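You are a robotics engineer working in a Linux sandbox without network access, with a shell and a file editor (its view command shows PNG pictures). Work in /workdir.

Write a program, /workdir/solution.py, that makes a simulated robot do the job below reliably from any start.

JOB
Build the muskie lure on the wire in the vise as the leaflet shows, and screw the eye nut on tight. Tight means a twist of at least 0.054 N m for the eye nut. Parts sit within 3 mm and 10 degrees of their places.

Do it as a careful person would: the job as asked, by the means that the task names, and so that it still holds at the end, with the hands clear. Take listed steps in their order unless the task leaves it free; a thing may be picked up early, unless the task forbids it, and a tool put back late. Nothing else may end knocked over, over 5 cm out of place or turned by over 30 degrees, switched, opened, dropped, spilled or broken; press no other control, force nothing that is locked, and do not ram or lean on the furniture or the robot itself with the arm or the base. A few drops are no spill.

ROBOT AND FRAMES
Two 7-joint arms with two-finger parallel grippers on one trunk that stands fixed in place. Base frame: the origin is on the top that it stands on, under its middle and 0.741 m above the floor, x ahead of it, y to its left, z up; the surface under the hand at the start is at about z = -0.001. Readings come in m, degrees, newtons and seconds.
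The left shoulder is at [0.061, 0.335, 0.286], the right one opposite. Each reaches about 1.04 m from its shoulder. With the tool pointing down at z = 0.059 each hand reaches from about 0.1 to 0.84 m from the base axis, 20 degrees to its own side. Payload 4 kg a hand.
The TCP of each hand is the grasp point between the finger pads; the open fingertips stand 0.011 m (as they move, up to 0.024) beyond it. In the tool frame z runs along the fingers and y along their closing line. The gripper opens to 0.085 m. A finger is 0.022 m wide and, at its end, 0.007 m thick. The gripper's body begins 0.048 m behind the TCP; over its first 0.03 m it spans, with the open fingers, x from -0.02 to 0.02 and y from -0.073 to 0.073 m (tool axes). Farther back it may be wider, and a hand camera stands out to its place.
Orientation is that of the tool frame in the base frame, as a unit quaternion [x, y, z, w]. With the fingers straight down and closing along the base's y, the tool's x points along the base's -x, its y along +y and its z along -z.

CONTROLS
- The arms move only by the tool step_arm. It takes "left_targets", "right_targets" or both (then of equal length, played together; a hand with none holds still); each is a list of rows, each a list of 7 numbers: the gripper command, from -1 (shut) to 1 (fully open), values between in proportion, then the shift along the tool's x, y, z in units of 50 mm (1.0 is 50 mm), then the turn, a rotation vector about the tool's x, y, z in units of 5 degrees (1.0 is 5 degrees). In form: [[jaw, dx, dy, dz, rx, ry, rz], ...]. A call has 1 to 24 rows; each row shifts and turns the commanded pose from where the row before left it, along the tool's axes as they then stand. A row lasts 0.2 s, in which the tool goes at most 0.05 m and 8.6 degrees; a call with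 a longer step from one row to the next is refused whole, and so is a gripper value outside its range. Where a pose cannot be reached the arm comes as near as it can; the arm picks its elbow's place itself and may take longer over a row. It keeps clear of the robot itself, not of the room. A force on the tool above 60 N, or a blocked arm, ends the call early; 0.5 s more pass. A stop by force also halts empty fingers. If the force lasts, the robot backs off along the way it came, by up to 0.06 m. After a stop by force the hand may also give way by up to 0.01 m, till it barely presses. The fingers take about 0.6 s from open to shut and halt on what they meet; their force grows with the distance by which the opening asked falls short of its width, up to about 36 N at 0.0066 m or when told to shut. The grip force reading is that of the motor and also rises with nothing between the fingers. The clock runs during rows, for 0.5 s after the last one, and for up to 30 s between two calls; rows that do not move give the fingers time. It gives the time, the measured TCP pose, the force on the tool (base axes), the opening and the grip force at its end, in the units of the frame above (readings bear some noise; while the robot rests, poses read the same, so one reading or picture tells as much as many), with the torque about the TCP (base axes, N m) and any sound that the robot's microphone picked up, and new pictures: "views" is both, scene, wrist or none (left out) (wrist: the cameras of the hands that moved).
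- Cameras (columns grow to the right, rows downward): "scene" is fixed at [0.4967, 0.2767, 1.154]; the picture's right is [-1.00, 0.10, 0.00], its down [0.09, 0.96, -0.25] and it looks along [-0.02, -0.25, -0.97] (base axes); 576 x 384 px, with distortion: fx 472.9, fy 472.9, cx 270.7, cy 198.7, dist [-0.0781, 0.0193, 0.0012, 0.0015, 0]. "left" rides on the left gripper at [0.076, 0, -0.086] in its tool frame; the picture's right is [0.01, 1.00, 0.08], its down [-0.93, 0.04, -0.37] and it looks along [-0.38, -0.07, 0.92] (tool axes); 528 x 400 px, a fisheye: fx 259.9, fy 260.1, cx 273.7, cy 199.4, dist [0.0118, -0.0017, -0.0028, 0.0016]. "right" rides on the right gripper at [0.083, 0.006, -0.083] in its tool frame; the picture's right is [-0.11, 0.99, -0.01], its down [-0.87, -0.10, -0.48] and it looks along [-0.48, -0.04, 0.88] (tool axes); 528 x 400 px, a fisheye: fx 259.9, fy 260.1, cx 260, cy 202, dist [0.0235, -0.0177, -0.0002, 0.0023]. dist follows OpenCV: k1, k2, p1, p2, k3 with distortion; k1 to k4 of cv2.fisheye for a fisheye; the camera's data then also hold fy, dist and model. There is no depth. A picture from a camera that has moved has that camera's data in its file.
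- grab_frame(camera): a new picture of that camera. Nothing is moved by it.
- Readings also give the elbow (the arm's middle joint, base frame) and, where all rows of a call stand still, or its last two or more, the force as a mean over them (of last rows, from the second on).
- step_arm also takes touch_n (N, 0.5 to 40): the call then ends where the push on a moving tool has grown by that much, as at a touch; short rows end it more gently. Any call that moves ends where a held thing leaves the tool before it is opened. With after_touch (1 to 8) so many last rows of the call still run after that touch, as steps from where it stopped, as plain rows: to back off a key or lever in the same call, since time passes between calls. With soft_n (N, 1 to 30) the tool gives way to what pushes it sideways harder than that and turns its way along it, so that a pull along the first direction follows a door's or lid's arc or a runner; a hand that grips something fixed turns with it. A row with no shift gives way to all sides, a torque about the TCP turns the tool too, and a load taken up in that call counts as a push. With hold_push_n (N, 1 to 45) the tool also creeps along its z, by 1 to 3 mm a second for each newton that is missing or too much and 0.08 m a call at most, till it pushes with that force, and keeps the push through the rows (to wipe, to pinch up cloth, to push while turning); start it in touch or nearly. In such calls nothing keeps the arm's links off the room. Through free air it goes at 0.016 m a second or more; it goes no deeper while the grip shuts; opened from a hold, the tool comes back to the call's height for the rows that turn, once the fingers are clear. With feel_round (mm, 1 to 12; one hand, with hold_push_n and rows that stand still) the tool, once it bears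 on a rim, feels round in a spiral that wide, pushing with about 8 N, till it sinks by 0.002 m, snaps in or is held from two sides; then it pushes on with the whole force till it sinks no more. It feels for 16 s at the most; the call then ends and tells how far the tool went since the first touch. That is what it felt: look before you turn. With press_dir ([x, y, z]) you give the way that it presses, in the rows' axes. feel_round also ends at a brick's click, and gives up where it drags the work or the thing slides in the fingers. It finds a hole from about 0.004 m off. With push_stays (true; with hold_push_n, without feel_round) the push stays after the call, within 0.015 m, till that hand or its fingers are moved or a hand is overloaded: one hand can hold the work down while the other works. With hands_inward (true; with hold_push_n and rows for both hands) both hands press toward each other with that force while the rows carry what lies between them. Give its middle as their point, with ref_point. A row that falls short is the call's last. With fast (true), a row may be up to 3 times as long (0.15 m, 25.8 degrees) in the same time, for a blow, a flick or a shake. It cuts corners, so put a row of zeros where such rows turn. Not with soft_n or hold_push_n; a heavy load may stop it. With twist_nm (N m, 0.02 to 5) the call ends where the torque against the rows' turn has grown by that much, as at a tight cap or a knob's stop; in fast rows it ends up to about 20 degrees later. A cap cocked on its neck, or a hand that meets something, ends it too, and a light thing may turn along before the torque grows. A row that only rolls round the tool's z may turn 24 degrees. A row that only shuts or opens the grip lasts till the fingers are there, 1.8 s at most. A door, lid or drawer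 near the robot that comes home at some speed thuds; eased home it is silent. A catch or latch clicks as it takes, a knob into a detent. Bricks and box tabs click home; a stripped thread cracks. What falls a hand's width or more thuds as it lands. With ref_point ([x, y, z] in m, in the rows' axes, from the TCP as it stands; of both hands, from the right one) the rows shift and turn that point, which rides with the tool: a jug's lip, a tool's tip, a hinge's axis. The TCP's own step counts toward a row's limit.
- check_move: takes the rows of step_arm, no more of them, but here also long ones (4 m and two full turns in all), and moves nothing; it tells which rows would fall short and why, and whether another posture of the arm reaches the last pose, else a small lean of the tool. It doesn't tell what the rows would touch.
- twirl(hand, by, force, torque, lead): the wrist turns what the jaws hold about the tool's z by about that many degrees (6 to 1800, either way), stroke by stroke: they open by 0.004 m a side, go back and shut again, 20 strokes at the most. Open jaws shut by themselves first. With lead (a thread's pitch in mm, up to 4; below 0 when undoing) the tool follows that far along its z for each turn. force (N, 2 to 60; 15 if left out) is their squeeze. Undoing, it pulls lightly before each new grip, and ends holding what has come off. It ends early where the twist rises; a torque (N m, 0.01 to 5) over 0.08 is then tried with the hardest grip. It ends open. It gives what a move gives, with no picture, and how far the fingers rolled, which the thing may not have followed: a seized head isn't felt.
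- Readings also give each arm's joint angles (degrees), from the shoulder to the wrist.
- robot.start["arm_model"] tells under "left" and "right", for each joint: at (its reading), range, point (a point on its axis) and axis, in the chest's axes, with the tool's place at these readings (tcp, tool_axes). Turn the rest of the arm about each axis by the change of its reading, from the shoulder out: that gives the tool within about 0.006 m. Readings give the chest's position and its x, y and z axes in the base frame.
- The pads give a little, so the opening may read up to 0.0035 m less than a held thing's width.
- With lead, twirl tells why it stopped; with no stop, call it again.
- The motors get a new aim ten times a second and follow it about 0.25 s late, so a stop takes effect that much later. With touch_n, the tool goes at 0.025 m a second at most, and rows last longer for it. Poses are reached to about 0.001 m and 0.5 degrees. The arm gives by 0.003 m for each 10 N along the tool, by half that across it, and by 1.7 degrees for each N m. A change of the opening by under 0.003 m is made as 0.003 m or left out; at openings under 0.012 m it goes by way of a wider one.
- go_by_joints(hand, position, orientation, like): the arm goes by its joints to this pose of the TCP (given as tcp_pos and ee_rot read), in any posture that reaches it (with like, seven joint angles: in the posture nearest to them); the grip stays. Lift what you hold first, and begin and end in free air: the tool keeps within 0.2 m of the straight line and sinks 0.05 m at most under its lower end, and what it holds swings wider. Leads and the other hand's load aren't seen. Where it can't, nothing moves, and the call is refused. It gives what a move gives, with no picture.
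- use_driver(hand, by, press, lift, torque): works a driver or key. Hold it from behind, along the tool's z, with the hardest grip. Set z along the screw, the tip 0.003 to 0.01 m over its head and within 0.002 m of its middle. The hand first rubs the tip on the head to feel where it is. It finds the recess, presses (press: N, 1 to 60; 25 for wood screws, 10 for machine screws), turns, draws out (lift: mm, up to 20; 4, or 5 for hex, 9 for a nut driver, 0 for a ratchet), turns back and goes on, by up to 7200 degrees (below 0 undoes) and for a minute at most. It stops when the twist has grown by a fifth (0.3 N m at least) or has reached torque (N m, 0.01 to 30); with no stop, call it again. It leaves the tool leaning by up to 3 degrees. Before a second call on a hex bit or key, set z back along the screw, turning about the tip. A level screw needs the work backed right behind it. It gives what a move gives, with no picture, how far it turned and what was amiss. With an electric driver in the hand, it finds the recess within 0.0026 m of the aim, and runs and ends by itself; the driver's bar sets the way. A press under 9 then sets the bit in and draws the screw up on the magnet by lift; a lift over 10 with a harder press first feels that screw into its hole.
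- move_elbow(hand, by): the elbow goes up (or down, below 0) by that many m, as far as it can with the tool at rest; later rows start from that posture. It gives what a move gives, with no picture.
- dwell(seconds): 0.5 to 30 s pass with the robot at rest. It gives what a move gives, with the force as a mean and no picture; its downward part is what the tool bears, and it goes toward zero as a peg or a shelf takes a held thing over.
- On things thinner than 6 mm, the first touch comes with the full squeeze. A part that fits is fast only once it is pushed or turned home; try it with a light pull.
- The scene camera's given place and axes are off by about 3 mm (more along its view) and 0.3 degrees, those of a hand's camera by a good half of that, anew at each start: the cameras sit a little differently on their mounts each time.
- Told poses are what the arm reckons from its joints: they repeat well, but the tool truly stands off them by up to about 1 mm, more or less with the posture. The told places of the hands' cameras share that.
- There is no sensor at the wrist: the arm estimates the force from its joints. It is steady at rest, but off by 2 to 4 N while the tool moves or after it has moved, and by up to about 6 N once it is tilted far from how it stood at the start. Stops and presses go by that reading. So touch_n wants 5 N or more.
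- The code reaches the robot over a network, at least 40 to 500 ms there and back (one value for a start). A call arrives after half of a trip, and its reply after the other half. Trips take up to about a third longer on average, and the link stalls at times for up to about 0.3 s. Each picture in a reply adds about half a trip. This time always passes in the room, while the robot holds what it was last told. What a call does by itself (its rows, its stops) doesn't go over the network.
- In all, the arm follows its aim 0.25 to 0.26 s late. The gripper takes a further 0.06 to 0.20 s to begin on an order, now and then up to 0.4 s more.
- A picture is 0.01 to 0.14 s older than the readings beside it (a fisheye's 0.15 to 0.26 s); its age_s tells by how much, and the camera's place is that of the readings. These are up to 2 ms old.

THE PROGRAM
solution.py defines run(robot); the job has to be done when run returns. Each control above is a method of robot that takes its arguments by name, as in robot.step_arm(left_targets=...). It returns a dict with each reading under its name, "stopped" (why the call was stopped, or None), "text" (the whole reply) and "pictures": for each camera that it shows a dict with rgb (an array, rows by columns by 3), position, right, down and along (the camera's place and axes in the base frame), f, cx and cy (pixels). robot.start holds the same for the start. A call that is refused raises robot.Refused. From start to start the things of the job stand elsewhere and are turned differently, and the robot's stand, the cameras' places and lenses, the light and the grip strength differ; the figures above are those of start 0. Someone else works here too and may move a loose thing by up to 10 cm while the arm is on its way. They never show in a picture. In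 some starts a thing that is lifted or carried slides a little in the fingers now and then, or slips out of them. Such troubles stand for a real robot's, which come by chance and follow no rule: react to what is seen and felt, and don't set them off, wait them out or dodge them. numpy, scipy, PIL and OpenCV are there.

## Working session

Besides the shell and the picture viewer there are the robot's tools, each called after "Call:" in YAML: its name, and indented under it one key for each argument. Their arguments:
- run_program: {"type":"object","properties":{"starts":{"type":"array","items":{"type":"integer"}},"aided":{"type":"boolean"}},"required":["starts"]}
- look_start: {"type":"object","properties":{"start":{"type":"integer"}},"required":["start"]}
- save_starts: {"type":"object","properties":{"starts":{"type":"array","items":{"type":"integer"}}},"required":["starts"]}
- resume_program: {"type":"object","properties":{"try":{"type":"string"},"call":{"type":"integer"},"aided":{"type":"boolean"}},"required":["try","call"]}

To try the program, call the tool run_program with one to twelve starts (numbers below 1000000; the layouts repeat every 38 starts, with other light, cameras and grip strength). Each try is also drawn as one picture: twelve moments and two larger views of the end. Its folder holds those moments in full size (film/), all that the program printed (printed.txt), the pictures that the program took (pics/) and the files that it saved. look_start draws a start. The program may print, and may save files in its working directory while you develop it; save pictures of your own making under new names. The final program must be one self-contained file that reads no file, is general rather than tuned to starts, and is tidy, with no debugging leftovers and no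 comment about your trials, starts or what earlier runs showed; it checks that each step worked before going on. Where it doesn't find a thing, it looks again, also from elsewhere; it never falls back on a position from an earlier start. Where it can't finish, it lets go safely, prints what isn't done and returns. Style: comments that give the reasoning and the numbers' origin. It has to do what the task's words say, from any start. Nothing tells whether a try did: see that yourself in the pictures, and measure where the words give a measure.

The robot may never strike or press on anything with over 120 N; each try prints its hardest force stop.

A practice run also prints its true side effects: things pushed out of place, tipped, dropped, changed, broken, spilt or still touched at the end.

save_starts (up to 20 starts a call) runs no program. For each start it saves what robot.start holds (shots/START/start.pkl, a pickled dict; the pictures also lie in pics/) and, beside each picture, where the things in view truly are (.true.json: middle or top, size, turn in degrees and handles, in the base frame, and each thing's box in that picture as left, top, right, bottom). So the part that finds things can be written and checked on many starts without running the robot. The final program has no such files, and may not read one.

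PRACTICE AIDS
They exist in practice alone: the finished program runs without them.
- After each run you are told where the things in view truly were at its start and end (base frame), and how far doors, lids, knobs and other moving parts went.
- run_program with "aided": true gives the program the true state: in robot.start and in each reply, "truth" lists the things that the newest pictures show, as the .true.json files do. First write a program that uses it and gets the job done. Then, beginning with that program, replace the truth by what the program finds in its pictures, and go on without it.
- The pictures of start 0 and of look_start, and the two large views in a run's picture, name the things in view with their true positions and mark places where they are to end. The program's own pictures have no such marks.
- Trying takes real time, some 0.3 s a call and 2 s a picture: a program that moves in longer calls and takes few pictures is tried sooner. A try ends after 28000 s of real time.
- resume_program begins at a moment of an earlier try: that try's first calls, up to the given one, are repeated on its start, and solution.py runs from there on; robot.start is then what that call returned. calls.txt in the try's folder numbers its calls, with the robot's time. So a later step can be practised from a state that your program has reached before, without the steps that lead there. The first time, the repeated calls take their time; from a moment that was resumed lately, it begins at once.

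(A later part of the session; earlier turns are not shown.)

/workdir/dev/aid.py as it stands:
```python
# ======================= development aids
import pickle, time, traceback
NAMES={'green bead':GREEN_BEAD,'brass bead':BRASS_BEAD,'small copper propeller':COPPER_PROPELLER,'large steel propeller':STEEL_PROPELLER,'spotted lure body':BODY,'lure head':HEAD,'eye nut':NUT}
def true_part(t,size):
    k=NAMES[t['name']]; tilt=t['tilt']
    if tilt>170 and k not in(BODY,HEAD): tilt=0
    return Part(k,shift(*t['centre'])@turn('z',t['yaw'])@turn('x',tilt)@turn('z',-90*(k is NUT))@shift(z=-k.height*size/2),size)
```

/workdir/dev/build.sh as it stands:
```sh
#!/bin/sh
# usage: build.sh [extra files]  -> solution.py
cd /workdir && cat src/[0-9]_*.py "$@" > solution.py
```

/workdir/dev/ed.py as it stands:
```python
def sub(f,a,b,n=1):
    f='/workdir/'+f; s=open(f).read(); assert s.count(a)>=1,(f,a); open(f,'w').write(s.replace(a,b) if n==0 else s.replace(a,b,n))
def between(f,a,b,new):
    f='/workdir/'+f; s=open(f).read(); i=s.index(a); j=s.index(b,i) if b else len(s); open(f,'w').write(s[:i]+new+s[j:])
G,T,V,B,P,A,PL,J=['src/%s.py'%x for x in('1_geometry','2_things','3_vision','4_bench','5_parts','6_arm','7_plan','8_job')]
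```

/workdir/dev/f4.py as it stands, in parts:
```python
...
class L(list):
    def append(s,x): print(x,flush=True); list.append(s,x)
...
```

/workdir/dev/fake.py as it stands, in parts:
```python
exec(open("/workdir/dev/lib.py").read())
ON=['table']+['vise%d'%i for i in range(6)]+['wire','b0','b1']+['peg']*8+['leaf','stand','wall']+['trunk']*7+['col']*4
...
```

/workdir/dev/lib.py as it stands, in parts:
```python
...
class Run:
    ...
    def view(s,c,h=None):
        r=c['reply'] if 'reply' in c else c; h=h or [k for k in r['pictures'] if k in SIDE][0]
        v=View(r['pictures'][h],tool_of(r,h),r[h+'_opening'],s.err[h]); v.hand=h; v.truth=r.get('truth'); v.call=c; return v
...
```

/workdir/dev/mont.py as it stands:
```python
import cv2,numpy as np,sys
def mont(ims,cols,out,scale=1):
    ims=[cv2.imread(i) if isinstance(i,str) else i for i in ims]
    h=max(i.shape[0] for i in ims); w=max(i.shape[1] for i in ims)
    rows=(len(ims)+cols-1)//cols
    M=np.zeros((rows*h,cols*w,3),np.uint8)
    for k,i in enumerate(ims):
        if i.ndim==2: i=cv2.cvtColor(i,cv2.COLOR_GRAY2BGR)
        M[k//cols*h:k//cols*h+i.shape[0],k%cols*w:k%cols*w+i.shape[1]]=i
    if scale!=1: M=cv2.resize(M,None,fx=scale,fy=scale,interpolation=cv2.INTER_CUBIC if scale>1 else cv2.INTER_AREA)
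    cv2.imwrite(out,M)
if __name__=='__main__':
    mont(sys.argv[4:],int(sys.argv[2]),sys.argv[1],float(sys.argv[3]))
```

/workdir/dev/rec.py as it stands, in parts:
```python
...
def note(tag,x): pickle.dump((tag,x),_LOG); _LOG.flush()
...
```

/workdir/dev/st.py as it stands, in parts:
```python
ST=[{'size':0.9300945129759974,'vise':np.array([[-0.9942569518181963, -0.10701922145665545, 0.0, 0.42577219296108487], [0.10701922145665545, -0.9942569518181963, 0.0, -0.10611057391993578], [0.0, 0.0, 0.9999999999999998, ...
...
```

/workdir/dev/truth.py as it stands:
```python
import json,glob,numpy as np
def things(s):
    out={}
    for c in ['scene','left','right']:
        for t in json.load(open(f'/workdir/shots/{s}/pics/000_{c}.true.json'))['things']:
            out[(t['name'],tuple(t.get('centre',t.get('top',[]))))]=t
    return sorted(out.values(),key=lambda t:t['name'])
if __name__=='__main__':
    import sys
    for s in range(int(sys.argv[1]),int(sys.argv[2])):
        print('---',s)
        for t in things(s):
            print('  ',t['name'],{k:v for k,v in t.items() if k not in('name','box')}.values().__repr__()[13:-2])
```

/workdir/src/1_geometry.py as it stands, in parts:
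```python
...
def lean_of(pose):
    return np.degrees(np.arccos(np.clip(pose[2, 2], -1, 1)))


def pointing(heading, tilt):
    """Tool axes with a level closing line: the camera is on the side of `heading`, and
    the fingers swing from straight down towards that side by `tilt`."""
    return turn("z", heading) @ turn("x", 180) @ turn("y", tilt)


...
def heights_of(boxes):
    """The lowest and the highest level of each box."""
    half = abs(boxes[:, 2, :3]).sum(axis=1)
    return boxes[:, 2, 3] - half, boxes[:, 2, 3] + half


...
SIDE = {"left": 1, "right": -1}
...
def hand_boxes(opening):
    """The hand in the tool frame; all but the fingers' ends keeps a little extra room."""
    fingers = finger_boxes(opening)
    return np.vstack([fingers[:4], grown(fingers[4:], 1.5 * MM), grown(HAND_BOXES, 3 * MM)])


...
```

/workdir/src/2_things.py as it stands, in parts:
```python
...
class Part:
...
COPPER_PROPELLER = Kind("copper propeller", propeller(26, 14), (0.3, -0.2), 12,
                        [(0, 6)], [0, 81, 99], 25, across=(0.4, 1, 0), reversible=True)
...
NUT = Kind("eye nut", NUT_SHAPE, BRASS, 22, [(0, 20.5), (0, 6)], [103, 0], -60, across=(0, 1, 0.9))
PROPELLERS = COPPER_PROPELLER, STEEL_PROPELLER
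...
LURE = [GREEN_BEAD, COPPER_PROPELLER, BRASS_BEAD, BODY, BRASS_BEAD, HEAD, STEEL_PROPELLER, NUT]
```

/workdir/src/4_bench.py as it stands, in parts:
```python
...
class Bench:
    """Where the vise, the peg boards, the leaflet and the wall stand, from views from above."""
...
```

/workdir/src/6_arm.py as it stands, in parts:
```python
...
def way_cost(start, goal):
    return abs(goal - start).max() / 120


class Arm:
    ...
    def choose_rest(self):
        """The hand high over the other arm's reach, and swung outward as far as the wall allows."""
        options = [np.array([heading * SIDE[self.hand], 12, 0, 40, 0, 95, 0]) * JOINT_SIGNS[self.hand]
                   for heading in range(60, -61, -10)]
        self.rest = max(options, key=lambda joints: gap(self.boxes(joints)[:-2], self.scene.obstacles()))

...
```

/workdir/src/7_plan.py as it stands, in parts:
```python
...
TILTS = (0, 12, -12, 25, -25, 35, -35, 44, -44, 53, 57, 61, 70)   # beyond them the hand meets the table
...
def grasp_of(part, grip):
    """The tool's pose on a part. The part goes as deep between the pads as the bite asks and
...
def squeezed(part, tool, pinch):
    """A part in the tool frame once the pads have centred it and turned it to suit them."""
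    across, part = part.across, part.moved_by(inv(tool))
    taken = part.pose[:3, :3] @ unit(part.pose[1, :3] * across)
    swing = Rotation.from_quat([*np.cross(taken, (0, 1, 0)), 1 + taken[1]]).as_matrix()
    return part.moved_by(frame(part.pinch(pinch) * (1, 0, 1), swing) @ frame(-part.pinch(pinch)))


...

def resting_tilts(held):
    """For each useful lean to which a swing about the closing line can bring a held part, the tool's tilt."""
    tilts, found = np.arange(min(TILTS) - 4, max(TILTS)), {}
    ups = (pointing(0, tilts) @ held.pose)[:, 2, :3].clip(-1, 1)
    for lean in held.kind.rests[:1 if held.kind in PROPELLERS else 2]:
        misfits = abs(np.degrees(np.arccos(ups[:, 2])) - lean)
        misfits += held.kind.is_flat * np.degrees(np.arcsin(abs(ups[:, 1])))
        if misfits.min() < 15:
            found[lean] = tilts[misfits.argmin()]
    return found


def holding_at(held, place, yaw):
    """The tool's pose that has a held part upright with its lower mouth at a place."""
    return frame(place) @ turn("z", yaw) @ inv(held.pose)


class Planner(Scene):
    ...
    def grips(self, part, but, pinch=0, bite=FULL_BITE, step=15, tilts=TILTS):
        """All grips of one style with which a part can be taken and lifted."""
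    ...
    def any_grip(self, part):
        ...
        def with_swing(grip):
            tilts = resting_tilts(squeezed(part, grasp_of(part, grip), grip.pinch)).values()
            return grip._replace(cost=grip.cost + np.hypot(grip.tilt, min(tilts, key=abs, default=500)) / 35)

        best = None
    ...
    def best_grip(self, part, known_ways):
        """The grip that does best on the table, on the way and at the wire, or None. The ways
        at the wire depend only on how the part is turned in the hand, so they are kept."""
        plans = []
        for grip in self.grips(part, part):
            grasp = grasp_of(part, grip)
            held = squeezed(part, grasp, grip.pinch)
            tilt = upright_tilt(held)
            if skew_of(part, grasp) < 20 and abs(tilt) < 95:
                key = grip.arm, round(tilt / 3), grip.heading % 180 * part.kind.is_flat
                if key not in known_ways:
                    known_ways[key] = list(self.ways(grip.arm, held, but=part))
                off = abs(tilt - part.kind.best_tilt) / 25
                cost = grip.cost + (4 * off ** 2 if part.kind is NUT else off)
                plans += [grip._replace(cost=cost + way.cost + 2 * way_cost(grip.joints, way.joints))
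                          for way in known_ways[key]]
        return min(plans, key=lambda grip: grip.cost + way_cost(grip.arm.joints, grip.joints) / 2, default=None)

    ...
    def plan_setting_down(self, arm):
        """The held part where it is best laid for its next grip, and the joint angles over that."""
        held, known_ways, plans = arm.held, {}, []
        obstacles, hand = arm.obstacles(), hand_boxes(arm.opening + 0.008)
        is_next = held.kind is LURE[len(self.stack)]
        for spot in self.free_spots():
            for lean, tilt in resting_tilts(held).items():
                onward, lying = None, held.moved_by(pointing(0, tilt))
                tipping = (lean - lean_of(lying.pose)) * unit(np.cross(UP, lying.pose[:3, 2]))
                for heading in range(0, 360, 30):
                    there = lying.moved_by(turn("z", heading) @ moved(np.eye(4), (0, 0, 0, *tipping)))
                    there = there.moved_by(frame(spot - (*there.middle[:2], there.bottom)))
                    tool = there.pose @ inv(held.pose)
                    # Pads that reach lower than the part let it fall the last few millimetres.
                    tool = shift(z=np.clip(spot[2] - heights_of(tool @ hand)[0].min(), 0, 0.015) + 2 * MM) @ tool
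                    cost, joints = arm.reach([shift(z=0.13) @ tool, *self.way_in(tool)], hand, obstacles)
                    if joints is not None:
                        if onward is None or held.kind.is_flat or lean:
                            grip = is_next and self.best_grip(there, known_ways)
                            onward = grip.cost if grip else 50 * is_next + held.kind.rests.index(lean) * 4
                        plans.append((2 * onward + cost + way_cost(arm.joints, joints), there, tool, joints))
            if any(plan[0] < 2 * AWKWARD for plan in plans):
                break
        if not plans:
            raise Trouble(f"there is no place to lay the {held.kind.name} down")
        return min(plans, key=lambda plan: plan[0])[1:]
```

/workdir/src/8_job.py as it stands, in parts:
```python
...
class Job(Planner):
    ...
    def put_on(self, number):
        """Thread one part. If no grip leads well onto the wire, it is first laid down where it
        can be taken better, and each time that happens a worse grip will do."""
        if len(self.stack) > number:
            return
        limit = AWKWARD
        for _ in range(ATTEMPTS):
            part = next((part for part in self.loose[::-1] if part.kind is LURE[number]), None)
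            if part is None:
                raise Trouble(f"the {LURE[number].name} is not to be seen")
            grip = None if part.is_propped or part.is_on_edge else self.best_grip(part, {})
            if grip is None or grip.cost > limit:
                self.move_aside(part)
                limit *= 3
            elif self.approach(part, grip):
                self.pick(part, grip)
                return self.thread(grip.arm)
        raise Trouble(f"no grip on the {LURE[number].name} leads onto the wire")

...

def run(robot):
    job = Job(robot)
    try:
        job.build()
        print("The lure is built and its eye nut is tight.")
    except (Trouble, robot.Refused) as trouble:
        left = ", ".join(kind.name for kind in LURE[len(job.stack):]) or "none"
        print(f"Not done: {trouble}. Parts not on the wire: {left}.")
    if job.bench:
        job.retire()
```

Call:
run_program:
  starts: [114,115,192,118,119,120,159,122,86,163,126,127]
  aided: true

```text
start 114: the program ran to its end; ended at 1113 s after 594 calls; force stops 0; side effects: none; picture: runs/033_start114/film.png
truly, at the start (base frame, m): green bead middle [0.436, -0.132, 0.006], turned 153.0 degrees; small copper propeller middle [0.568, -0.031, 0.005], turned -23.0 degrees; spotted lure body middle [0.532, -0.285, 0.035], turned -43.0 degrees; brass bead middle [0.356, -0.088, 0.005], turned -89.0 degrees; lure head middle [0.482, -0.111, 0.025], turned 149.0 degrees; large steel propeller middle [0.333, 0.082, 0.02], turned -137.0 degrees; eye nut middle [0.817, -0.257, 0.005], turned -2.0 degrees; lure leaflet middle [0.216, -0.209, 0.133], turned 155.0 degrees; peg board middle [0.369, 0.066, 0.021], turned 160.0 degrees
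truly, at the end (base frame, m): green bead middle [0.516, -0.113, 0.05], turned 135.0 degrees; small copper propeller middle [0.515, -0.113, 0.063], turned -32.0 degrees; brass bead middle [0.515, -0.112, 0.075], turned -175.0 degrees; spotted lure body middle [0.516, -0.113, 0.116], turned -22.0 degrees; brass bead middle [0.515, -0.113, 0.158], turned -119.0 degrees; lure head middle [0.515, -0.113, 0.179], turned -22.0 degrees; large steel propeller middle [0.515, -0.113, 0.201], turned 147.0 degrees; eye nut middle [0.515, -0.113, 0.225], turned 19.0 degrees
survey 87 size 1.029 table -0.0009 vise [ 0.5154 -0.1132] 147.6 []
139 red h l 61  c6
   laid, lean 0
215 green r 57  c4
268 coppe r 53  c4
337 brass l 57  c3
399 spott r 0  c3
449 brass r 25  c3
494 red h r 25  c3
548 steel r 0  c4
600 eye n r 44  c9
   sunk 2.8
  1014 stroke {'stopped': 'the grip shut on nothing'}
1062 rolled 2534 ['S', 2, 'S', 2, 'S']
The lure is built and its eye nut is tight.

start 115: the program ran to its end; ended at 1226 s after 584 calls; force stops 0; side effects: none; picture: runs/033_start115/film.png
truly, at the start (base frame, m): green bead middle [0.303, 0.098, -0.002], turned -67.0 degrees; small copper propeller middle [0.177, 0.414, 0.011], turned -37.0 degrees; brass bead middle [0.188, 0.206, -0.004], turned -125.0 degrees; spotted lure body middle [0.281, -0.149, 0.026], turned 158.0 degrees; brass bead middle [0.302, 0.061, -0.004], turned -107.0 degrees; lure head middle [0.275, 0.446, 0.02], turned 26.0 degrees; large steel propeller middle [0.374, 0.017, 0.011], turned -109.0 degrees; eye nut middle [0.277, 0.232, -0.004], turned 33.0 degrees; lure leaflet middle [0.612, -0.106, 0.13], turned -87.0 degrees; peg board middle [0.352, -0.069, 0.012], turned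 -47.0 degrees
truly, at the end (base frame, m): green bead middle [0.257, 0.161, 0.04], turned -60.0 degrees; small copper propeller middle [0.257, 0.162, 0.053], turned -80.0 degrees; spotted lure body middle [0.257, 0.162, 0.106], turned 165.0 degrees; lure head middle [0.257, 0.163, 0.168], turned 51.0 degrees; large steel propeller middle [0.256, 0.162, 0.189], turned -82.0 degrees; eye nut middle [0.257, 0.162, 0.213], turned 9.0 degrees
truly, parts that move: end porch window turns from 0 (shut) to 80 (open) degrees: 0 at the start, 0 to 0 on the way, 0 at the end
survey 119 size 1.012 table -0.0099 vise [0.257 0.162] 99.6 []
163 eye n r 0 (1, 11, 3) c6
   laid, lean 103
238 green l 53  c6
318 coppe r 44  c9
394 brass r 53  c6
482 spott l -44  c4
546 brass l 25  c3
618 red h r 25  c3
674 steel r -12  c4
730 eye n r 44  c5
   sunk 3.6
1144 rolled 1980 [180, 12, 'S', 2, 'S']
The lure is built and its eye nut is tight.

start 192: the program ran to its end; ended at 1233 s after 613 calls; force stops 0; side effects: none; picture: runs/033_start192/film.png
truly, at the start (base frame, m): green bead middle [0.174, 0.046, 0.002], turned 123.0 degrees; small copper propeller middle [0.425, 0.038, 0.001], turned 160.0 degrees; brass bead middle [0.387, -0.068, 0.001], turned -14.0 degrees; spotted lure body middle [0.238, -0.065, 0.031], turned -134.0 degrees; brass bead middle [0.218, 0.051, 0.001], turned 6.0 degrees; lure head middle [0.313, 0.224, 0.025], turned 132.0 degrees; large steel propeller middle [0.045, -0.129, 0.001], turned -153.0 degrees; eye nut middle [0.372, 0.316, 0.0], turned -144.0 degrees; peg board middle [0.28, 0.212, 0.006], turned -112.0 degrees; peg board middle [0.311, -0.254, 0.017], turned -84.0 degrees; lure leaflet middle [0.573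, -0.235, 0.128], turned -77.0 degrees
truly, at the end (base frame, m): small copper propeller middle [0.275, -0.015, 0.059], turned 89.0 degrees; brass bead middle [0.275, -0.015, 0.156], turned -40.0 degrees; spotted lure body middle [0.276, -0.015, 0.113], turned -138.0 degrees; brass bead middle [0.275, -0.016, 0.071], turned -5.0 degrees; lure head middle [0.275, -0.014, 0.177], turned 101.0 degrees; large steel propeller middle [0.276, -0.015, 0.199], turned -90.0 degrees; eye nut middle [0.275, -0.015, 0.224], turned 71.0 degrees
survey 97 size 1.041 table -0.0054 vise [ 0.2754 -0.0148] 89.7 []
155 green l -44  c6
227 coppe r 35  c9
282 brass r 35  c5
  296 pick {'stopped': 'stopped in row 3 (right hand): the held thing left the tool; the commanded pose is now the measur
At 296 s: the right arm was stopped: stopped in row 3 (right hand): the held thing left the tool; the commanded pose is now the measured one.
  297 free_hands {'stopped': 'stopped in row 2 (right hand): the held thing left the tool; the commanded pose is now the measur
408 brass r -44  c5
479 spott l -44  c3
540 brass l 25  c3
606 red h r 0  c2
668 steel l 0  c3
724 eye n l 53  c7
   sunk 2.9
  1141 stroke {'stopped': 'the grip shut on nothing'}
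1190 rolled 2272 ['S', 1, 'S', 1, 'S']
The lure is built and its eye nut is tight.

start 118: the program ran to its end; ended at 1310 s after 672 calls; force stops 0; side effects: none; picture: runs/033_start118/film.png
truly, at the start (base frame, m): green bead middle [0.611, -0.293, 0.003], turned 111.0 degrees; small copper propeller middle [0.338, -0.16, 0.002], turned 131.0 degrees; brass bead middle [0.061, -0.159, 0.014], turned 15.0 degrees; spotted lure body middle [0.228, -0.025, 0.029], turned -4.0 degrees; brass bead middle [0.494, -0.069, 0.001], turned -174.0 degrees; lure head middle [0.251, -0.223, 0.01], turned 104.0 degrees; large steel propeller middle [0.413, -0.097, 0.002], turned -90.0 degrees; eye nut middle [0.349, -0.061, 0.001], turned -79.0 degrees; lure leaflet middle [0.59, 0.059, 0.133], turned -7.0 degrees
truly, at the end (base frame, m): green bead middle [0.29, -0.181, 0.042], turned 175.0 degrees; small copper propeller middle [0.29, -0.181, 0.054], turned -12.0 degrees; spotted lure body middle [0.29, -0.181, 0.103], turned -56.0 degrees; brass bead middle [0.29, -0.182, 0.065], turned 155.0 degrees; lure head middle [0.29, -0.181, 0.16], turned 79.0 degrees; large steel propeller middle [0.29, -0.181, 0.18], turned 164.0 degrees; eye nut middle [0.291, -0.181, 0.202], turned 23.0 degrees; end porch window middle [0.738, 0.406, 0.93], turned to 0.0 degrees (shut 0.0, open 80.0)
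truly, parts that move: end porch window turns from 0 (shut) to 80 (open) degrees: 0 at the start, 0 to 0 on the way, 0 at the end
survey 108 size 0.940 table -0.0042 vise [ 0.2897 -0.181 ] 167.3 []
156 red h l -12  c2
   laid, lean 0
218 coppe l -9 (0, -3.5, 11) c19
   laid, lean 0
285 green r 57  c4
  replan copper propeller
370 coppe l 44  c8
426 brass l 44  c4
481 spott l 0  c4
539 brass l 25  c3
600 red h r 25  c2
At 658 s: the steel propeller is not where it was seen.
740 steel l 12  c4
   askew -7 0
833 eye n l 57  c5
   sunk 0.8
   sunk 2.6
1282 rolled 2467 [180, 41, 'S', 1, 'S']
The lure is built and its eye nut is tight.

start 119: the program ran to its end; ended at 1019 s after 583 calls; force stops 0; side effects: none; picture: runs/033_start119/film.png
truly, at the start (base frame, m): green bead middle [0.595, 0.234, 0.021], turned -47.0 degrees; small copper propeller middle [0.282, -0.239, 0.005], turned -7.0 degrees; brass bead middle [0.447, -0.001, 0.005], turned -173.0 degrees; spotted lure body middle [0.576, 0.198, 0.052], turned -42.0 degrees; brass bead middle [0.313, 0.133, 0.005], turned 128.0 degrees; lure head middle [0.344, -0.009, 0.018], turned -167.0 degrees; large steel propeller middle [0.438, -0.076, 0.005], turned 133.0 degrees; eye nut middle [0.135, 0.057, 0.004], turned -152.0 degrees; peg board middle [0.521, 0.22, 0.021], turned 3.0 degrees; lure leaflet middle [0.396, 0.493, 0.124], turned 38.0 degrees; peg board middle [0.191, -0.056, 0.011], turned 32.0 degrees
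truly, at the end (base frame, m): small copper propeller middle [0.38, 0.037, 0.065], turned 33.0 degrees; brass bead middle [0.38, 0.037, 0.078], turned -102.0 degrees; spotted lure body middle [0.381, 0.037, 0.121], turned -48.0 degrees; brass bead middle [0.38, 0.037, 0.165], turned 110.0 degrees; lure head middle [0.38, 0.037, 0.187], turned -103.0 degrees; large steel propeller middle [0.38, 0.037, 0.21], turned -148.0 degrees; eye nut middle [0.38, 0.037, 0.235], turned -31.0 degrees
survey 96 size 1.076 table -0.0022 vise [0.3797 0.0368] 31.6 []
144 red h l -12 (1, 11, 3) c6
   laid, lean 0
193 green l 57  c6
258 coppe l 44  c6
327 brass r 44  c6
390 spott l 0  c3
445 brass r 25  c2
489 red h r 12  c2
531 steel r 0  c4
590 eye n l -25  c2
   laid, lean 103
649 eye n l 44  c3
   sunk 4.0
972 rolled 1720 [179, 22, 'S', 0, 'S']
The lure is built and its eye nut is tight.

start 120: the program ran to its end; ended at 1375 s after 671 calls; force stops 0; side effects: none; picture: runs/033_start120/film.png
truly, at the start (base frame, m): green bead middle [0.64, -0.107, 0.0], turned 10.0 degrees; small copper propeller middle [0.999, -0.07, -0.001], turned -110.0 degrees; spotted lure body middle [0.629, 0.119, 0.029], turned 90.0 degrees; lure head middle [0.712, 0.0, 0.008], turned -93.0 degrees; large steel propeller middle [0.396, 0.003, 0.014], turned -172.0 degrees; eye nut middle [0.553, -0.118, -0.002], turned 83.0 degrees; lure leaflet middle [0.411, -0.302, 0.12], turned 163.0 degrees
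truly, at the end (base frame, m): small copper propeller middle [0.624, 0.014, 0.057], turned -9.0 degrees; spotted lure body middle [0.624, 0.014, 0.111], turned 110.0 degrees; lure head middle [0.625, 0.015, 0.174], turned -88.0 degrees; large steel propeller middle [0.625, 0.014, 0.196], turned 170.0 degrees; eye nut middle [0.625, 0.014, 0.221], turned -119.0 degrees
survey 92 size 1.034 table -0.0057 vise [0.6254 0.0133] 170.6 []
134 green r -44  c5
208 coppe r 57 (0, 2.5, 2.5) c28
   laid, lean 0
  replan copper propeller
322 coppe r 53  c6
396 brass l 0  c2
   laid, lean 0
465 brass r 44  c5
  480 pick {'stopped': 'stopped in row 6 (right hand): the held thing left the tool; the commanded pose is now the measur
At 480 s: the right arm was stopped: stopped in row 6 (right hand): the held thing left the tool; the commanded pose is now the measured one.
561 brass l 44  c4
616 spott l 44  c3
682 brass r 44  c3
734 red h r 35  c5
798 steel l 12  c4
863 eye n r 25  c7
   sunk 2.2
  1292 stroke {'stopped': 'the grip shut on nothing'}
1330 rolled 2342 ['S', 0, 'S', 0, 'S']
The lure is built and its eye nut is tight.

start 159: the program ran to its end; ended at 1442 s after 736 calls; force stops 0; side effects: none; picture: runs/033_start159/film.png
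truly, at the start (base frame, m): green bead middle [0.264, 0.056, 0.0], turned 136.0 degrees; small copper propeller middle [0.437, 0.173, -0.001], turned 103.0 degrees; brass bead middle [0.281, 0.147, 0.013], turned 77.0 degrees; spotted lure body middle [0.322, 0.028, 0.03], turned -128.0 degrees; brass bead middle [0.158, -0.102, -0.001], turned -142.0 degrees; lure head middle [0.294, 0.249, 0.009], turned -48.0 degrees; large steel propeller middle [0.325, -0.224, 0.014], turned -91.0 degrees; eye nut middle [0.179, 0.043, -0.001], turned -42.0 degrees; peg board middle [0.258, -0.282, 0.015], turned -83.0 degrees; lure leaflet middle [0.629, -0.166, 0.121], turned -59.0 degrees
truly, at the end (base frame, m): small copper propeller middle [0.245, -0.019, 0.058], turned 102.0 degrees; spotted lure body middle [0.244, -0.019, 0.112], turned -110.0 degrees; brass bead middle [0.244, -0.019, 0.154], turned -70.0 degrees; lure head middle [0.245, -0.019, 0.176], turned -45.0 degrees; large steel propeller middle [0.245, -0.019, 0.198], turned -80.0 degrees; eye nut middle [0.244, -0.019, 0.222], turned 60.0 degrees
survey 90 size 1.043 table -0.0075 vise [ 0.2444 -0.0177] 100.9 []
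138 green r 53  c8
At 196 s: the copper propeller is not where it was seen.
389 coppe l 0  c0
   laid, lean 0
466 coppe r -44  c8
  483 refused it found no way there; nothing moved [  54    5  -20  129 -127  -43  -94]
  483 refused it found no way there; nothing moved [  59   11  -18  118 -136  -58 -104]
   askew 9 -35
561 brass r 44  c5
610 spott r 0  c3
668 brass l 25  c2
  682 hover {'stopped': 'stopped (left hand): the held thing left the tool; the commanded pose is now the measured one', '
At 682 s: the left arm was stopped: stopped (left hand): the held thing left the tool; the commanded pose is now the measured one.
783 brass l 0  c9
840 red h r 0  c3
899 steel l 12  c6
957 eye n l 25  c5
   laid, lean 103
1011 eye n l 44  c4
   sunk 3.3
1372 rolled 2041 [180, 2, 'S', 2, 'S']
The lure is built and its eye nut is tight.

start 122: the program ran to its end; ended at 1135 s after 567 calls; force stops 0; side effects: none; picture: runs/033_start122/film.png
truly, at the start (base frame, m): green bead middle [0.181, -0.022, 0.002], turned 101.0 degrees; small copper propeller middle [0.234, -0.146, 0.001], turned 61.0 degrees; brass bead middle [0.413, -0.056, 0.0], turned -68.0 degrees; spotted lure body middle [0.173, -0.083, 0.03], turned -144.0 degrees; brass bead middle [0.276, 0.215, 0.0], turned 74.0 degrees; lure head middle [0.475, -0.173, 0.01], turned -105.0 degrees; large steel propeller middle [0.135, -0.171, 0.001], turned -33.0 degrees; eye nut middle [0.524, -0.265, 0.0], turned 69.0 degrees
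truly, at the end (base frame, m): small copper propeller middle [0.283, -0.08, 0.056], turned 121.0 degrees; spotted lure body middle [0.283, -0.079, 0.108], turned -117.0 degrees; lure head middle [0.282, -0.08, 0.169], turned -91.0 degrees; large steel propeller middle [0.283, -0.08, 0.19], turned -61.0 degrees; eye nut middle [0.283, -0.08, 0.214], turned 160.0 degrees
survey 107 size 0.997 table -0.0058 vise [ 0.2831 -0.0806] 120.0 []
  149 refused it found no way there; nothing moved [-42  16   4  50  37  49  -2]
  149 refused it found no way there; nothing moved [-35  19   4  54  48  36  -2]
  152 refused it found no way there; nothing moved [-29  21   3  57  58  23  -3]
169 green l 57  c5
240 coppe l -12  c3
   laid, lean 0
323 coppe r 44  c4
393 brass r 53  c4
472 spott l 0  c3
522 brass l 25  c3
573 red h l 25  c2
624 steel l 12  c3
695 eye n r 35  c7
   sunk 2.9
1096 rolled 2040 [180, 12, 'S', 2, 'S']
The lure is built and its eye nut is tight.

start 86: the program ran to its end; ended at 1286 s after 648 calls; force stops 0; side effects: none; picture: runs/033_start86/film.png
truly, at the start (base frame, m): green bead middle [0.587, -0.449, -0.001], turned 41.0 degrees; small copper propeller middle [0.194, -0.117, -0.002], turned -163.0 degrees; brass bead middle [0.37, -0.331, -0.003], turned 15.0 degrees; spotted lure body middle [0.346, -0.137, 0.026], turned 153.0 degrees; brass bead middle [0.456, -0.263, -0.003], turned 168.0 degrees; lure head middle [0.169, -0.192, 0.007], turned 17.0 degrees; large steel propeller middle [0.355, -0.254, -0.002], turned 140.0 degrees; eye nut middle [0.314, -0.119, -0.003], turned -26.0 degrees
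truly, at the end (base frame, m): green bead middle [0.389, -0.214, 0.04], turned 96.0 degrees; small copper propeller middle [0.389, -0.214, 0.052], turned -34.0 degrees; spotted lure body middle [0.388, -0.214, 0.102], turned 123.0 degrees; lure head middle [0.389, -0.213, 0.162], turned 28.0 degrees; large steel propeller middle [0.389, -0.213, 0.182], turned 146.0 degrees; eye nut middle [0.389, -0.213, 0.205], turned -66.0 degrees
survey 104 size 0.969 table -0.0086 vise [ 0.3886 -0.2134] 146.5 []
152 steel l -12  c16
   laid, lean 0
211 green r 57  c4
284 coppe l 44  c8
344 brass l 44  c4
395 spott l 53  c4
461 brass r 25  c4
523 red h l 25  c2
  replan steel propeller
At 578 s: the steel propeller is not where it was seen.
667 steel l 25  c3
734 eye n l 0 (1, -3.5, 11) c8
   laid, lean 103
802 eye n l 44  c5
   sunk 3.4
  1186 stroke {'stopped': 'the grip shut on nothing'}
1239 rolled 2099 ['S', 0, 'S', 1, 'S']
The lure is built and its eye nut is tight.

start 163: the program ran to its end; ended at 1274 s after 699 calls; force stops 0; side effects: none; picture: runs/033_start163/film.png
truly, at the start (base frame, m): green bead middle [0.514, -0.039, 0.0], turned 102.0 degrees; small copper propeller middle [0.642, 0.083, 0.009], turned -155.0 degrees; brass bead middle [0.693, 0.115, 0.008], turned 92.0 degrees; spotted lure body middle [0.518, 0.152, 0.028], turned 86.0 degrees; brass bead middle [0.567, 0.13, -0.002], turned 16.0 degrees; lure head middle [0.922, 0.197, 0.022], turned -172.0 degrees; large steel propeller middle [0.612, -0.028, -0.001], turned 18.0 degrees; eye nut middle [0.721, 0.064, -0.002], turned 163.0 degrees; lure leaflet middle [0.414, -0.275, 0.128], turned 161.0 degrees; peg board middle [0.38, 0.098, 0.014], turned 173.0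 degrees
truly, at the end (base frame, m): small copper propeller middle [0.67, 0.108, 0.054], turned 179.0 degrees; spotted lure body middle [0.67, 0.109, 0.106], turned 54.0 degrees; brass bead middle [0.67, 0.108, 0.146], turned 31.0 degrees; lure head middle [0.67, 0.108, 0.166], turned -160.0 degrees; large steel propeller middle [0.67, 0.109, 0.187], turned -2.0 degrees; eye nut middle [0.67, 0.109, 0.211], turned -1.0 degrees
survey 106 size 0.991 table -0.0078 vise [0.6699 0.1083] 177.6 []
143 coppe l 61  c6
   laid, lean 0
205 eye n r 53 (1, 11, 11) c6
   laid, lean 103
281 brass l -9 (1, -2.5, 2.5) c18
  295 pick {'left hand out of reach, approached as far as the arm can': 'row 9 (row 9: joint 4 at its end (1 is at the sh
   laid, lean 0
332 green l 44  c5
387 coppe l 53  c7
452 brass r 53  c4
501 spott r 44  c3
   sunk 1.7
   sunk 2.8
579 brass l 25  c3
627 red h l 35  c3
672 steel l 25  c2
733 eye n r 44  c4
   sunk 2.8
  1176 stroke {'stopped': 'the grip shut on nothing'}
  1196 stroke {'stopped': 'the grip shut on nothing'}
1232 rolled 2600 ['S', 1, 'S', 0, 'S']
The lure is built and its eye nut is tight.

start 126: the program ran to its end; ended at 1153 s after 624 calls; force stops 0; side effects: none; picture: runs/033_start126/film.png
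truly, at the start (base frame, m): green bead middle [0.419, 0.041, 0.002], turned 143.0 degrees; small copper propeller middle [0.212, 0.128, 0.001], turned 118.0 degrees; brass bead middle [0.253, 0.441, 0.0], turned 174.0 degrees; spotted lure body middle [0.172, -0.092, 0.029], turned 58.0 degrees; brass bead middle [0.397, 0.086, 0.0], turned 45.0 degrees; lure head middle [0.381, 0.352, 0.009], turned 99.0 degrees; large steel propeller middle [0.202, -0.209, 0.001], turned 103.0 degrees; eye nut middle [0.181, 0.352, 0.0], turned 93.0 degrees; peg board middle [0.314, -0.158, 0.015], turned -82.0 degrees; lure leaflet middle [0.568, -0.209, 0.121], turned -64.0 degrees; peg board middle [0.279, 0.273, 0.006], turned -80.0 degrees
truly, at the end (base frame, m): small copper propeller middle [0.267, 0.047, 0.055], turned 100.0 degrees; spotted lure body middle [0.267, 0.048, 0.106], turned 79.0 degrees; lure head middle [0.267, 0.048, 0.165], turned 61.0 degrees; large steel propeller middle [0.267, 0.048, 0.185], turned 98.0 degrees; eye nut middle [0.266, 0.048, 0.208], turned -62.0 degrees
truly, parts that move: end porch window turns from 0 (shut) to 80 (open) degrees: 0 at the start, 0 to 0 on the way, 0 at the end
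survey 90 size 0.971 table -0.0054 vise [0.2666 0.0479] 97.7 []
  134 refused it found no way there; nothing moved [ 13  12   3  58 -60  16  13]
148 green l 57  c4
220 coppe r 0  c1
   laid, lean 0
283 coppe r 35  c8
   askew 16 -25
360 brass r 44  c4
425 spott l -44  c4
   sunk 3.9
495 brass r 25  c3
540 red h r 25  c2
600 steel l 0  c3
660 eye n r -12 (1, 11, 11) c5
   laid, lean 103
732 eye n r 44  c4
   sunk 3.0
1124 rolled 2022 [180, 12, 'S', 0, 'S']
The lure is built and its eye nut is tight.

start 127: the program ran to its end; ended at 1249 s after 626 calls; force stops 0; side effects: none; picture: runs/033_start127/film.png
truly, at the start (base frame, m): green bead middle [0.469, 0.083, 0.0], turned 14.0 degrees; small copper propeller middle [0.091, -0.046, -0.001], turned -95.0 degrees; brass bead middle [0.239, -0.216, -0.001], turned -166.0 degrees; spotted lure body middle [0.684, -0.079, 0.026], turned -150.0 degrees; brass bead middle [0.391, 0.023, -0.001], turned 50.0 degrees; lure head middle [0.33, 0.044, 0.007], turned 132.0 degrees; large steel propeller middle [0.535, 0.112, -0.001], turned 76.0 degrees; eye nut middle [0.165, 0.091, -0.001], turned 168.0 degrees; peg board middle [0.219, -0.022, 0.004], turned 3.0 degrees
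truly, at the end (base frame, m): small copper propeller middle [0.37, -0.053, 0.052], turned -179.0 degrees; spotted lure body middle [0.369, -0.052, 0.1], turned -178.0 degrees; lure head middle [0.369, -0.053, 0.157], turned 27.0 degrees; large steel propeller middle [0.37, -0.052, 0.177], turned -2.0 degrees; eye nut middle [0.369, -0.053, 0.199], turned -156.0 degrees
truly, parts that move: end porch window turns from 0 (shut) to 80 (open) degrees: 0 at the start, 0 to 0 on the way, 0 at the end
survey 99 size 0.931 table -0.0057 vise [ 0.3691 -0.0529] 0.1 []
146 green r 53  c4
224 coppe l -35  c13
   laid, lean 0
297 coppe l 44  c6
381 brass l 44  c4
435 spott l 44  c3
   sunk 4.6
503 brass l 35  c3
562 red h l -44  c7
621 steel l 25  c2
685 eye n r 0  c1
   laid, lean 103
764 eye n r 44  c4
   sunk 3.0
  1152 stroke {'stopped': 'the grip shut on nothing'}
1203 rolled 2163 ['S', 2, 'S', 2, 'S']
The lure is built and its eye nut is tight.
```

```bash
cd /workdir && cd dev && cat > state.py <<'EOF'
# usage: state.py RUN CALL 'python body using j' -> dev/st.py (overrides run)
exec(open("/workdir/dev/lib.py").read())
R=Run(sys.argv[1]); c=dict(R.calls[int(sys.argv[2])-1]); c.pop('reply'); c.pop('args'); print(c['who'],[(n,round(lean_of(T))) for n,T in c['loose']])
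cam={h:R.err[h]@inv(R.view(R.start,h).tool)@R.view(R.start,h).told for h in SIDE}
def enc(x):
    if isinstance(x,np.ndarray): return 'np.array(%r)'%x.tolist()
    if isinstance(x,dict): return '{'+','.join('%r:%s'%(k,enc(v)) for k,v in x.items())+'}'
    if isinstance(x,(list,tuple)): return '['+','.join(map(enc,x))+']'
    return repr(x.item() if isinstance(x,np.generic) else x)
open('/workdir/dev/st.py','w').write('''ST=%s
def run(robot):
    j=Job(robot); b,err,cam,c=ST; K={k.name:k for k in LURE}; j.bench=Bench.__new__(Bench); j.bench.__dict__=b; s=j.bench.size
    j.loose=[Part(K[n],p,s) for n,p in c['loose']]; j.stack=[Part(K[n],p,s) for n,p in c['stack']]
    for h,a in j.arms.items():
        a.mount_error,a.camera,a.jaw=err[h],cam[h],c['jaw'][h]; a.choose_rest()
        if h in c['held']: a.held=Part(K[c['held'][h][0]],c['held'][h][1],s)
    note('start',j.robot.start); note('bench',dict(bench=b,err=err))
'''%enc([R.bench.__dict__,R.err,cam,c])+''.join('    '+l+'\n' for l in sys.argv[3].split('\n')))
EOF
python3 state.py 032_start148 143 'j.insist(j.put_on,1)
def lay_on_edge(kind,lean):
    p=next(p for p in j.loose if p.kind is kind); old=Part.is_on_edge; rests=kind.rests; rt=globals()["resting_tilts"]
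    Part.is_on_edge=property(lambda s:s.kind is kind)
    def tilts(held):
        T=np.arange(-48,70); m=abs(np.degrees(np.arccos((pointing(0,T)@held.pose)[:,2,2]))-lean)
        return {lean:T[m.argmin()]} if m.min()<3 else {}
    globals()["resting_tilts"]=tilts
    try: j.move_aside(p)
    finally: Part.is_on_edge=old; globals()["resting_tilts"]=rt
j.insist(lay_on_edge,STEEL_PROPELLER,68)
j.find_parts([]); print([(p.kind.name,round(lean_of(p.pose))) for p in j.loose])
j.insist(lambda:j.move_aside(next(p for p in j.loose if p.kind is STEEL_PROPELLER)))
j.find_parts([]); print([(p.kind.name,round(lean_of(p.pose))) for p in j.loose])
j.retire()' && cd .. && dev/build.sh dev/aid.py dev/rec.py dev/st.py
```

```text
put_on/move_aside/approach/go [('spotted body', 0), ('red head', 0), ('copper propeller', 99), ('eye nut', 103), ('brass bead', 0), ('brass bead', 0), ('steel propeller', 0)]
```

Call:
resume_program:
  try: "032_start148"
  call: 143
  aided: true

```text
start 148: the program crashed; ended at 382 s after 27 calls; force stops 0; side effects: mp tail prop is still touched; picture: runs/034_start148/film.png
truly, at the start (base frame, m): green bead middle [0.441, 0.003, -0.002], turned -12.0 degrees; small copper propeller middle [0.129, 0.002, 0.012], turned -72.0 degrees; brass bead middle [0.225, -0.196, -0.004], turned -87.0 degrees; spotted lure body middle [0.67, -0.11, 0.043], turned 177.0 degrees; brass bead middle [0.754, -0.099, -0.004], turned -161.0 degrees; lure head middle [0.284, 0.064, 0.007], turned -115.0 degrees; large steel propeller middle [0.357, 0.043, -0.003], turned 134.0 degrees; eye nut middle [0.135, -0.183, -0.004], turned 97.0 degrees; lure leaflet middle [0.74, 0.192, 0.129], turned -2.0 degrees; peg board middle [0.616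, -0.064, 0.013], turned -26.0 degrees; peg board middle [0.186, -0.04, 0.002], turned -8.0 degrees
truly, at the end (base frame, m): green bead middle [0.419, -0.1, 0.043], turned -14.0 degrees; small copper propeller middle [0.451, -0.012, 0.112], turned -30.0 degrees; brass bead middle [0.225, -0.196, -0.004], turned -87.0 degrees; spotted lure body middle [0.67, -0.11, 0.043], turned 177.0 degrees; brass bead middle [0.754, -0.099, -0.004], turned -161.0 degrees; lure head middle [0.284, 0.064, 0.007], turned -115.0 degrees; large steel propeller middle [0.357, 0.043, -0.003], turned 134.0 degrees; eye nut middle [0.135, -0.183, -0.004], turned 97.0 degrees; peg board middle [0.616, -0.064, 0.013], turned -26.0 degrees; peg board middle [0.186, -0.04, 0.002], turned -8.0 degrees; lure leaflet middle [0.74, 0.192, 0.129], turned -2.0 degrees
358 coppe l -25  c3
At 374 s: there is no place to lay the copper propeller down.
At 375 s: there is no place to lay the copper propeller down.
At 376 s: there is no place to lay the copper propeller down.
At 378 s: there is no place to lay the copper propeller down.
At 379 s: there is no place to lay the copper propeller down.
At 380 s: there is no place to lay the copper propeller down.
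At 381 s: there is no place to lay the copper propeller down.
At 382 s: there is no place to lay the copper propeller down.
Traceback (most recent call last):
  File "solution.py", line 2057, in run
    j.insist(j.put_on,1)
    ~~~~~~~~^^^^^^^^^^^^
  File "solution.py", line 1965, in insist
    raise Trouble(f"{ATTEMPTS} attempts at one step have failed")
<run_path>.Trouble: 8 attempts at one step have failed
```

```bash
cd /workdir/dev && python3 - <<'EOF'
exec(open("/workdir/dev/lib.py").read())
R=Run('034_start148'); c=R.calls[-1]; s=R.bench.size
held=Part(COPPER_PROPELLER,c['held']['left'][1],s); print(held.pose,c['reply']['left_opening'],resting_tilts(held))
for t in (-50,-46,-44,56,62,66,70):
    print(t,[round(heights_of(pointing(0,t)@hand_boxes(o))[0][2:].min()*1e3-heights_of(pointing(0,t)@hand_boxes(o))[0][:2].min()*1e3,1) for o in (.02,.04,.063,.085)])
EOF
```

```text
[[ 0.007  -0.2719  0.9623 -0.0014]
 [-1.      0.0026  0.0081 -0.0001]
 [-0.0047 -0.9623 -0.2719  0.0164]
 [ 0.      0.      0.      1.    ]] 0.0557 {0: np.int64(69)}
-50 [np.float64(-11.3), np.float64(-12.4), np.float64(-15.3), np.float64(-19.6)]
-46 [np.float64(-1.8), np.float64(-3.0), np.float64(-6.1), np.float64(-10.8)]
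-44 [np.float64(3.0), np.float64(1.7), np.float64(-1.5), np.float64(-6.3)]
56 [np.float64(7.0), np.float64(7.0), np.float64(7.0), np.float64(7.0)]
62 [np.float64(3.7), np.float64(2.9), np.float64(0.8), np.float64(-2.4)]
66 [np.float64(-4.2), np.float64(-5.0), np.float64(-6.8), np.float64(-9.5)]
70 [np.float64(-12.1), np.float64(-12.7), np.float64(-14.3), np.float64(-16.6)]
```

```bash
cd /workdir/dev && python3 - <<'EOF'
from ed import *
between(PL,'def resting_tilts','def holding_at','''def layings(held):
    """The cost, the part's lean and the tool's tilt for each rest to which a swing about the closing
    line can bring a held part. On its head or its edge it is of no use, and would have to be taken again."""
    tilts = np.arange(min(TILTS) - 5, max(TILTS) + 2)
    ups = (pointing(0, tilts) @ held.pose)[:, 2, :3].clip(-1, 1)
    for lean in held.kind.rests:
        misfits = abs(np.degrees(np.arccos(ups[:, 2])) - lean) + 50 * abs(ups[:, 1]) * (held.kind is NUT)
        tilt, useless = tilts[misfits.argmin()], lean == 180 or (lean and held.kind in PROPELLERS)
        if misfits.min() < 25 and tilts[0] < tilt < tilts[-1]:
            yield 20 * bool(useless) + ((tilt - 8) / 50) ** 4, lean, tilt


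''')
sub(PL,'''            tilts = resting_tilts(squeezed(part, grasp_of(part, grip), grip.pinch)).values()
            return grip._replace(cost=grip.cost + np.hypot(grip.tilt, min(tilts, key=abs, default=500)) / 35)
''','''            laying = min(layings(squeezed(part, grasp_of(part, grip), grip.pinch)), default=[100])
            return grip._replace(cost=grip.cost + abs(grip.tilt) / 25 + laying[0])
''')
sub(PL,'for lean, tilt in resting_tilts(held).items():','for strain, lean, tilt in layings(held):')
sub(PL,'plans.append((2 * onward + cost + way_cost(arm.joints, joints), there, tool, joints))','plans.append((2 * onward + strain + cost + way_cost(arm.joints, joints), there, tool, joints))')
sub(PL,'''        plans = []
        for grip in self.grips(part, part):
''','''        plans = []
        for grip in [] if part.is_propped or part.is_on_edge else self.grips(part, part):
''')
sub(J,'None if part.is_propped or part.is_on_edge else ','')
EOF
python3 state.py 032_start148 143 'j.insist(j.put_on,1)
def lay_on_edge(kind,lean):
    p=next(p for p in j.loose if p.kind is kind); old=Part.is_on_edge; rests=kind.rests
    Part.is_on_edge=property(lambda s:s.kind is kind); rt=globals()["layings"]
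    globals()["layings"]=lambda held:[x for x in rt(held) if x[1]]
    try: j.move_aside(p)
    finally: Part.is_on_edge=old; globals()["layings"]=rt
j.insist(lay_on_edge,STEEL_PROPELLER,68)
j.find_parts([]); print([(p.kind.name,round(lean_of(p.pose))) for p in j.loose])
j.insist(lambda:j.move_aside(next(p for p in j.loose if p.kind is STEEL_PROPELLER)))
j.find_parts([]); print([(p.kind.name,round(lean_of(p.pose))) for p in j.loose])
j.retire()' && cd .. && dev/build.sh dev/aid.py dev/rec.py dev/st.py
```

```text
put_on/move_aside/approach/go [('spotted body', 0), ('red head', 0), ('copper propeller', 99), ('eye nut', 103), ('brass bead', 0), ('brass bead', 0), ('steel propeller', 0)]
```

Call:
resume_program:
  try: "032_start148"
  call: 143
  aided: true

```text
start 148: the program ran to its end; ended at 947 s after 289 calls; force stops 0; side effects: none; picture: runs/035_start148/film.png
truly, at the start (base frame, m): green bead middle [0.441, 0.003, -0.002], turned -12.0 degrees; small copper propeller middle [0.129, 0.002, 0.012], turned -72.0 degrees; brass bead middle [0.225, -0.196, -0.004], turned -87.0 degrees; spotted lure body middle [0.67, -0.11, 0.043], turned 177.0 degrees; brass bead middle [0.754, -0.099, -0.004], turned -161.0 degrees; lure head middle [0.284, 0.064, 0.007], turned -115.0 degrees; large steel propeller middle [0.357, 0.043, -0.003], turned 134.0 degrees; eye nut middle [0.135, -0.183, -0.004], turned 97.0 degrees; lure leaflet middle [0.74, 0.192, 0.129], turned -2.0 degrees; peg board middle [0.616, -0.064, 0.013], turned -26.0 degrees; peg board middle [0.186, -0.04, 0.002], turned -8.0 degrees
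truly, at the end (base frame, m): green bead middle [0.419, -0.1, 0.043], turned -14.0 degrees; small copper propeller middle [0.419, -0.099, 0.057], turned 1.0 degrees; brass bead middle [0.225, -0.196, -0.004], turned -87.0 degrees; spotted lure body middle [0.67, -0.11, 0.043], turned 177.0 degrees; brass bead middle [0.754, -0.099, -0.004], turned -161.0 degrees; lure head middle [0.284, 0.064, 0.007], turned -115.0 degrees; large steel propeller middle [0.426, 0.01, -0.003], turned -180.0 degrees; eye nut middle [0.135, -0.183, -0.004], turned 97.0 degrees
362 coppe l -35  c7
At 376 s: the jaws are shut without the copper propeller.
463 coppe r 53  c7
   laid, lean 0
534 coppe l 44  c8
604 steel l -25  c22
   laid, lean 68
[('spotted body', 0), ('red head', 0), ('eye nut', 103), ('brass bead', 0), ('brass bead', 0), ('steel propeller', 0)]
723 steel r 0  c1
At 746 s: the jaws are shut without the steel propeller.
835 steel r 0  c1
   laid, lean 0
[('spotted body', 0), ('red head', 0), ('eye nut', 103), ('brass bead', 0), ('brass bead', 0), ('steel propeller', 0)]
```

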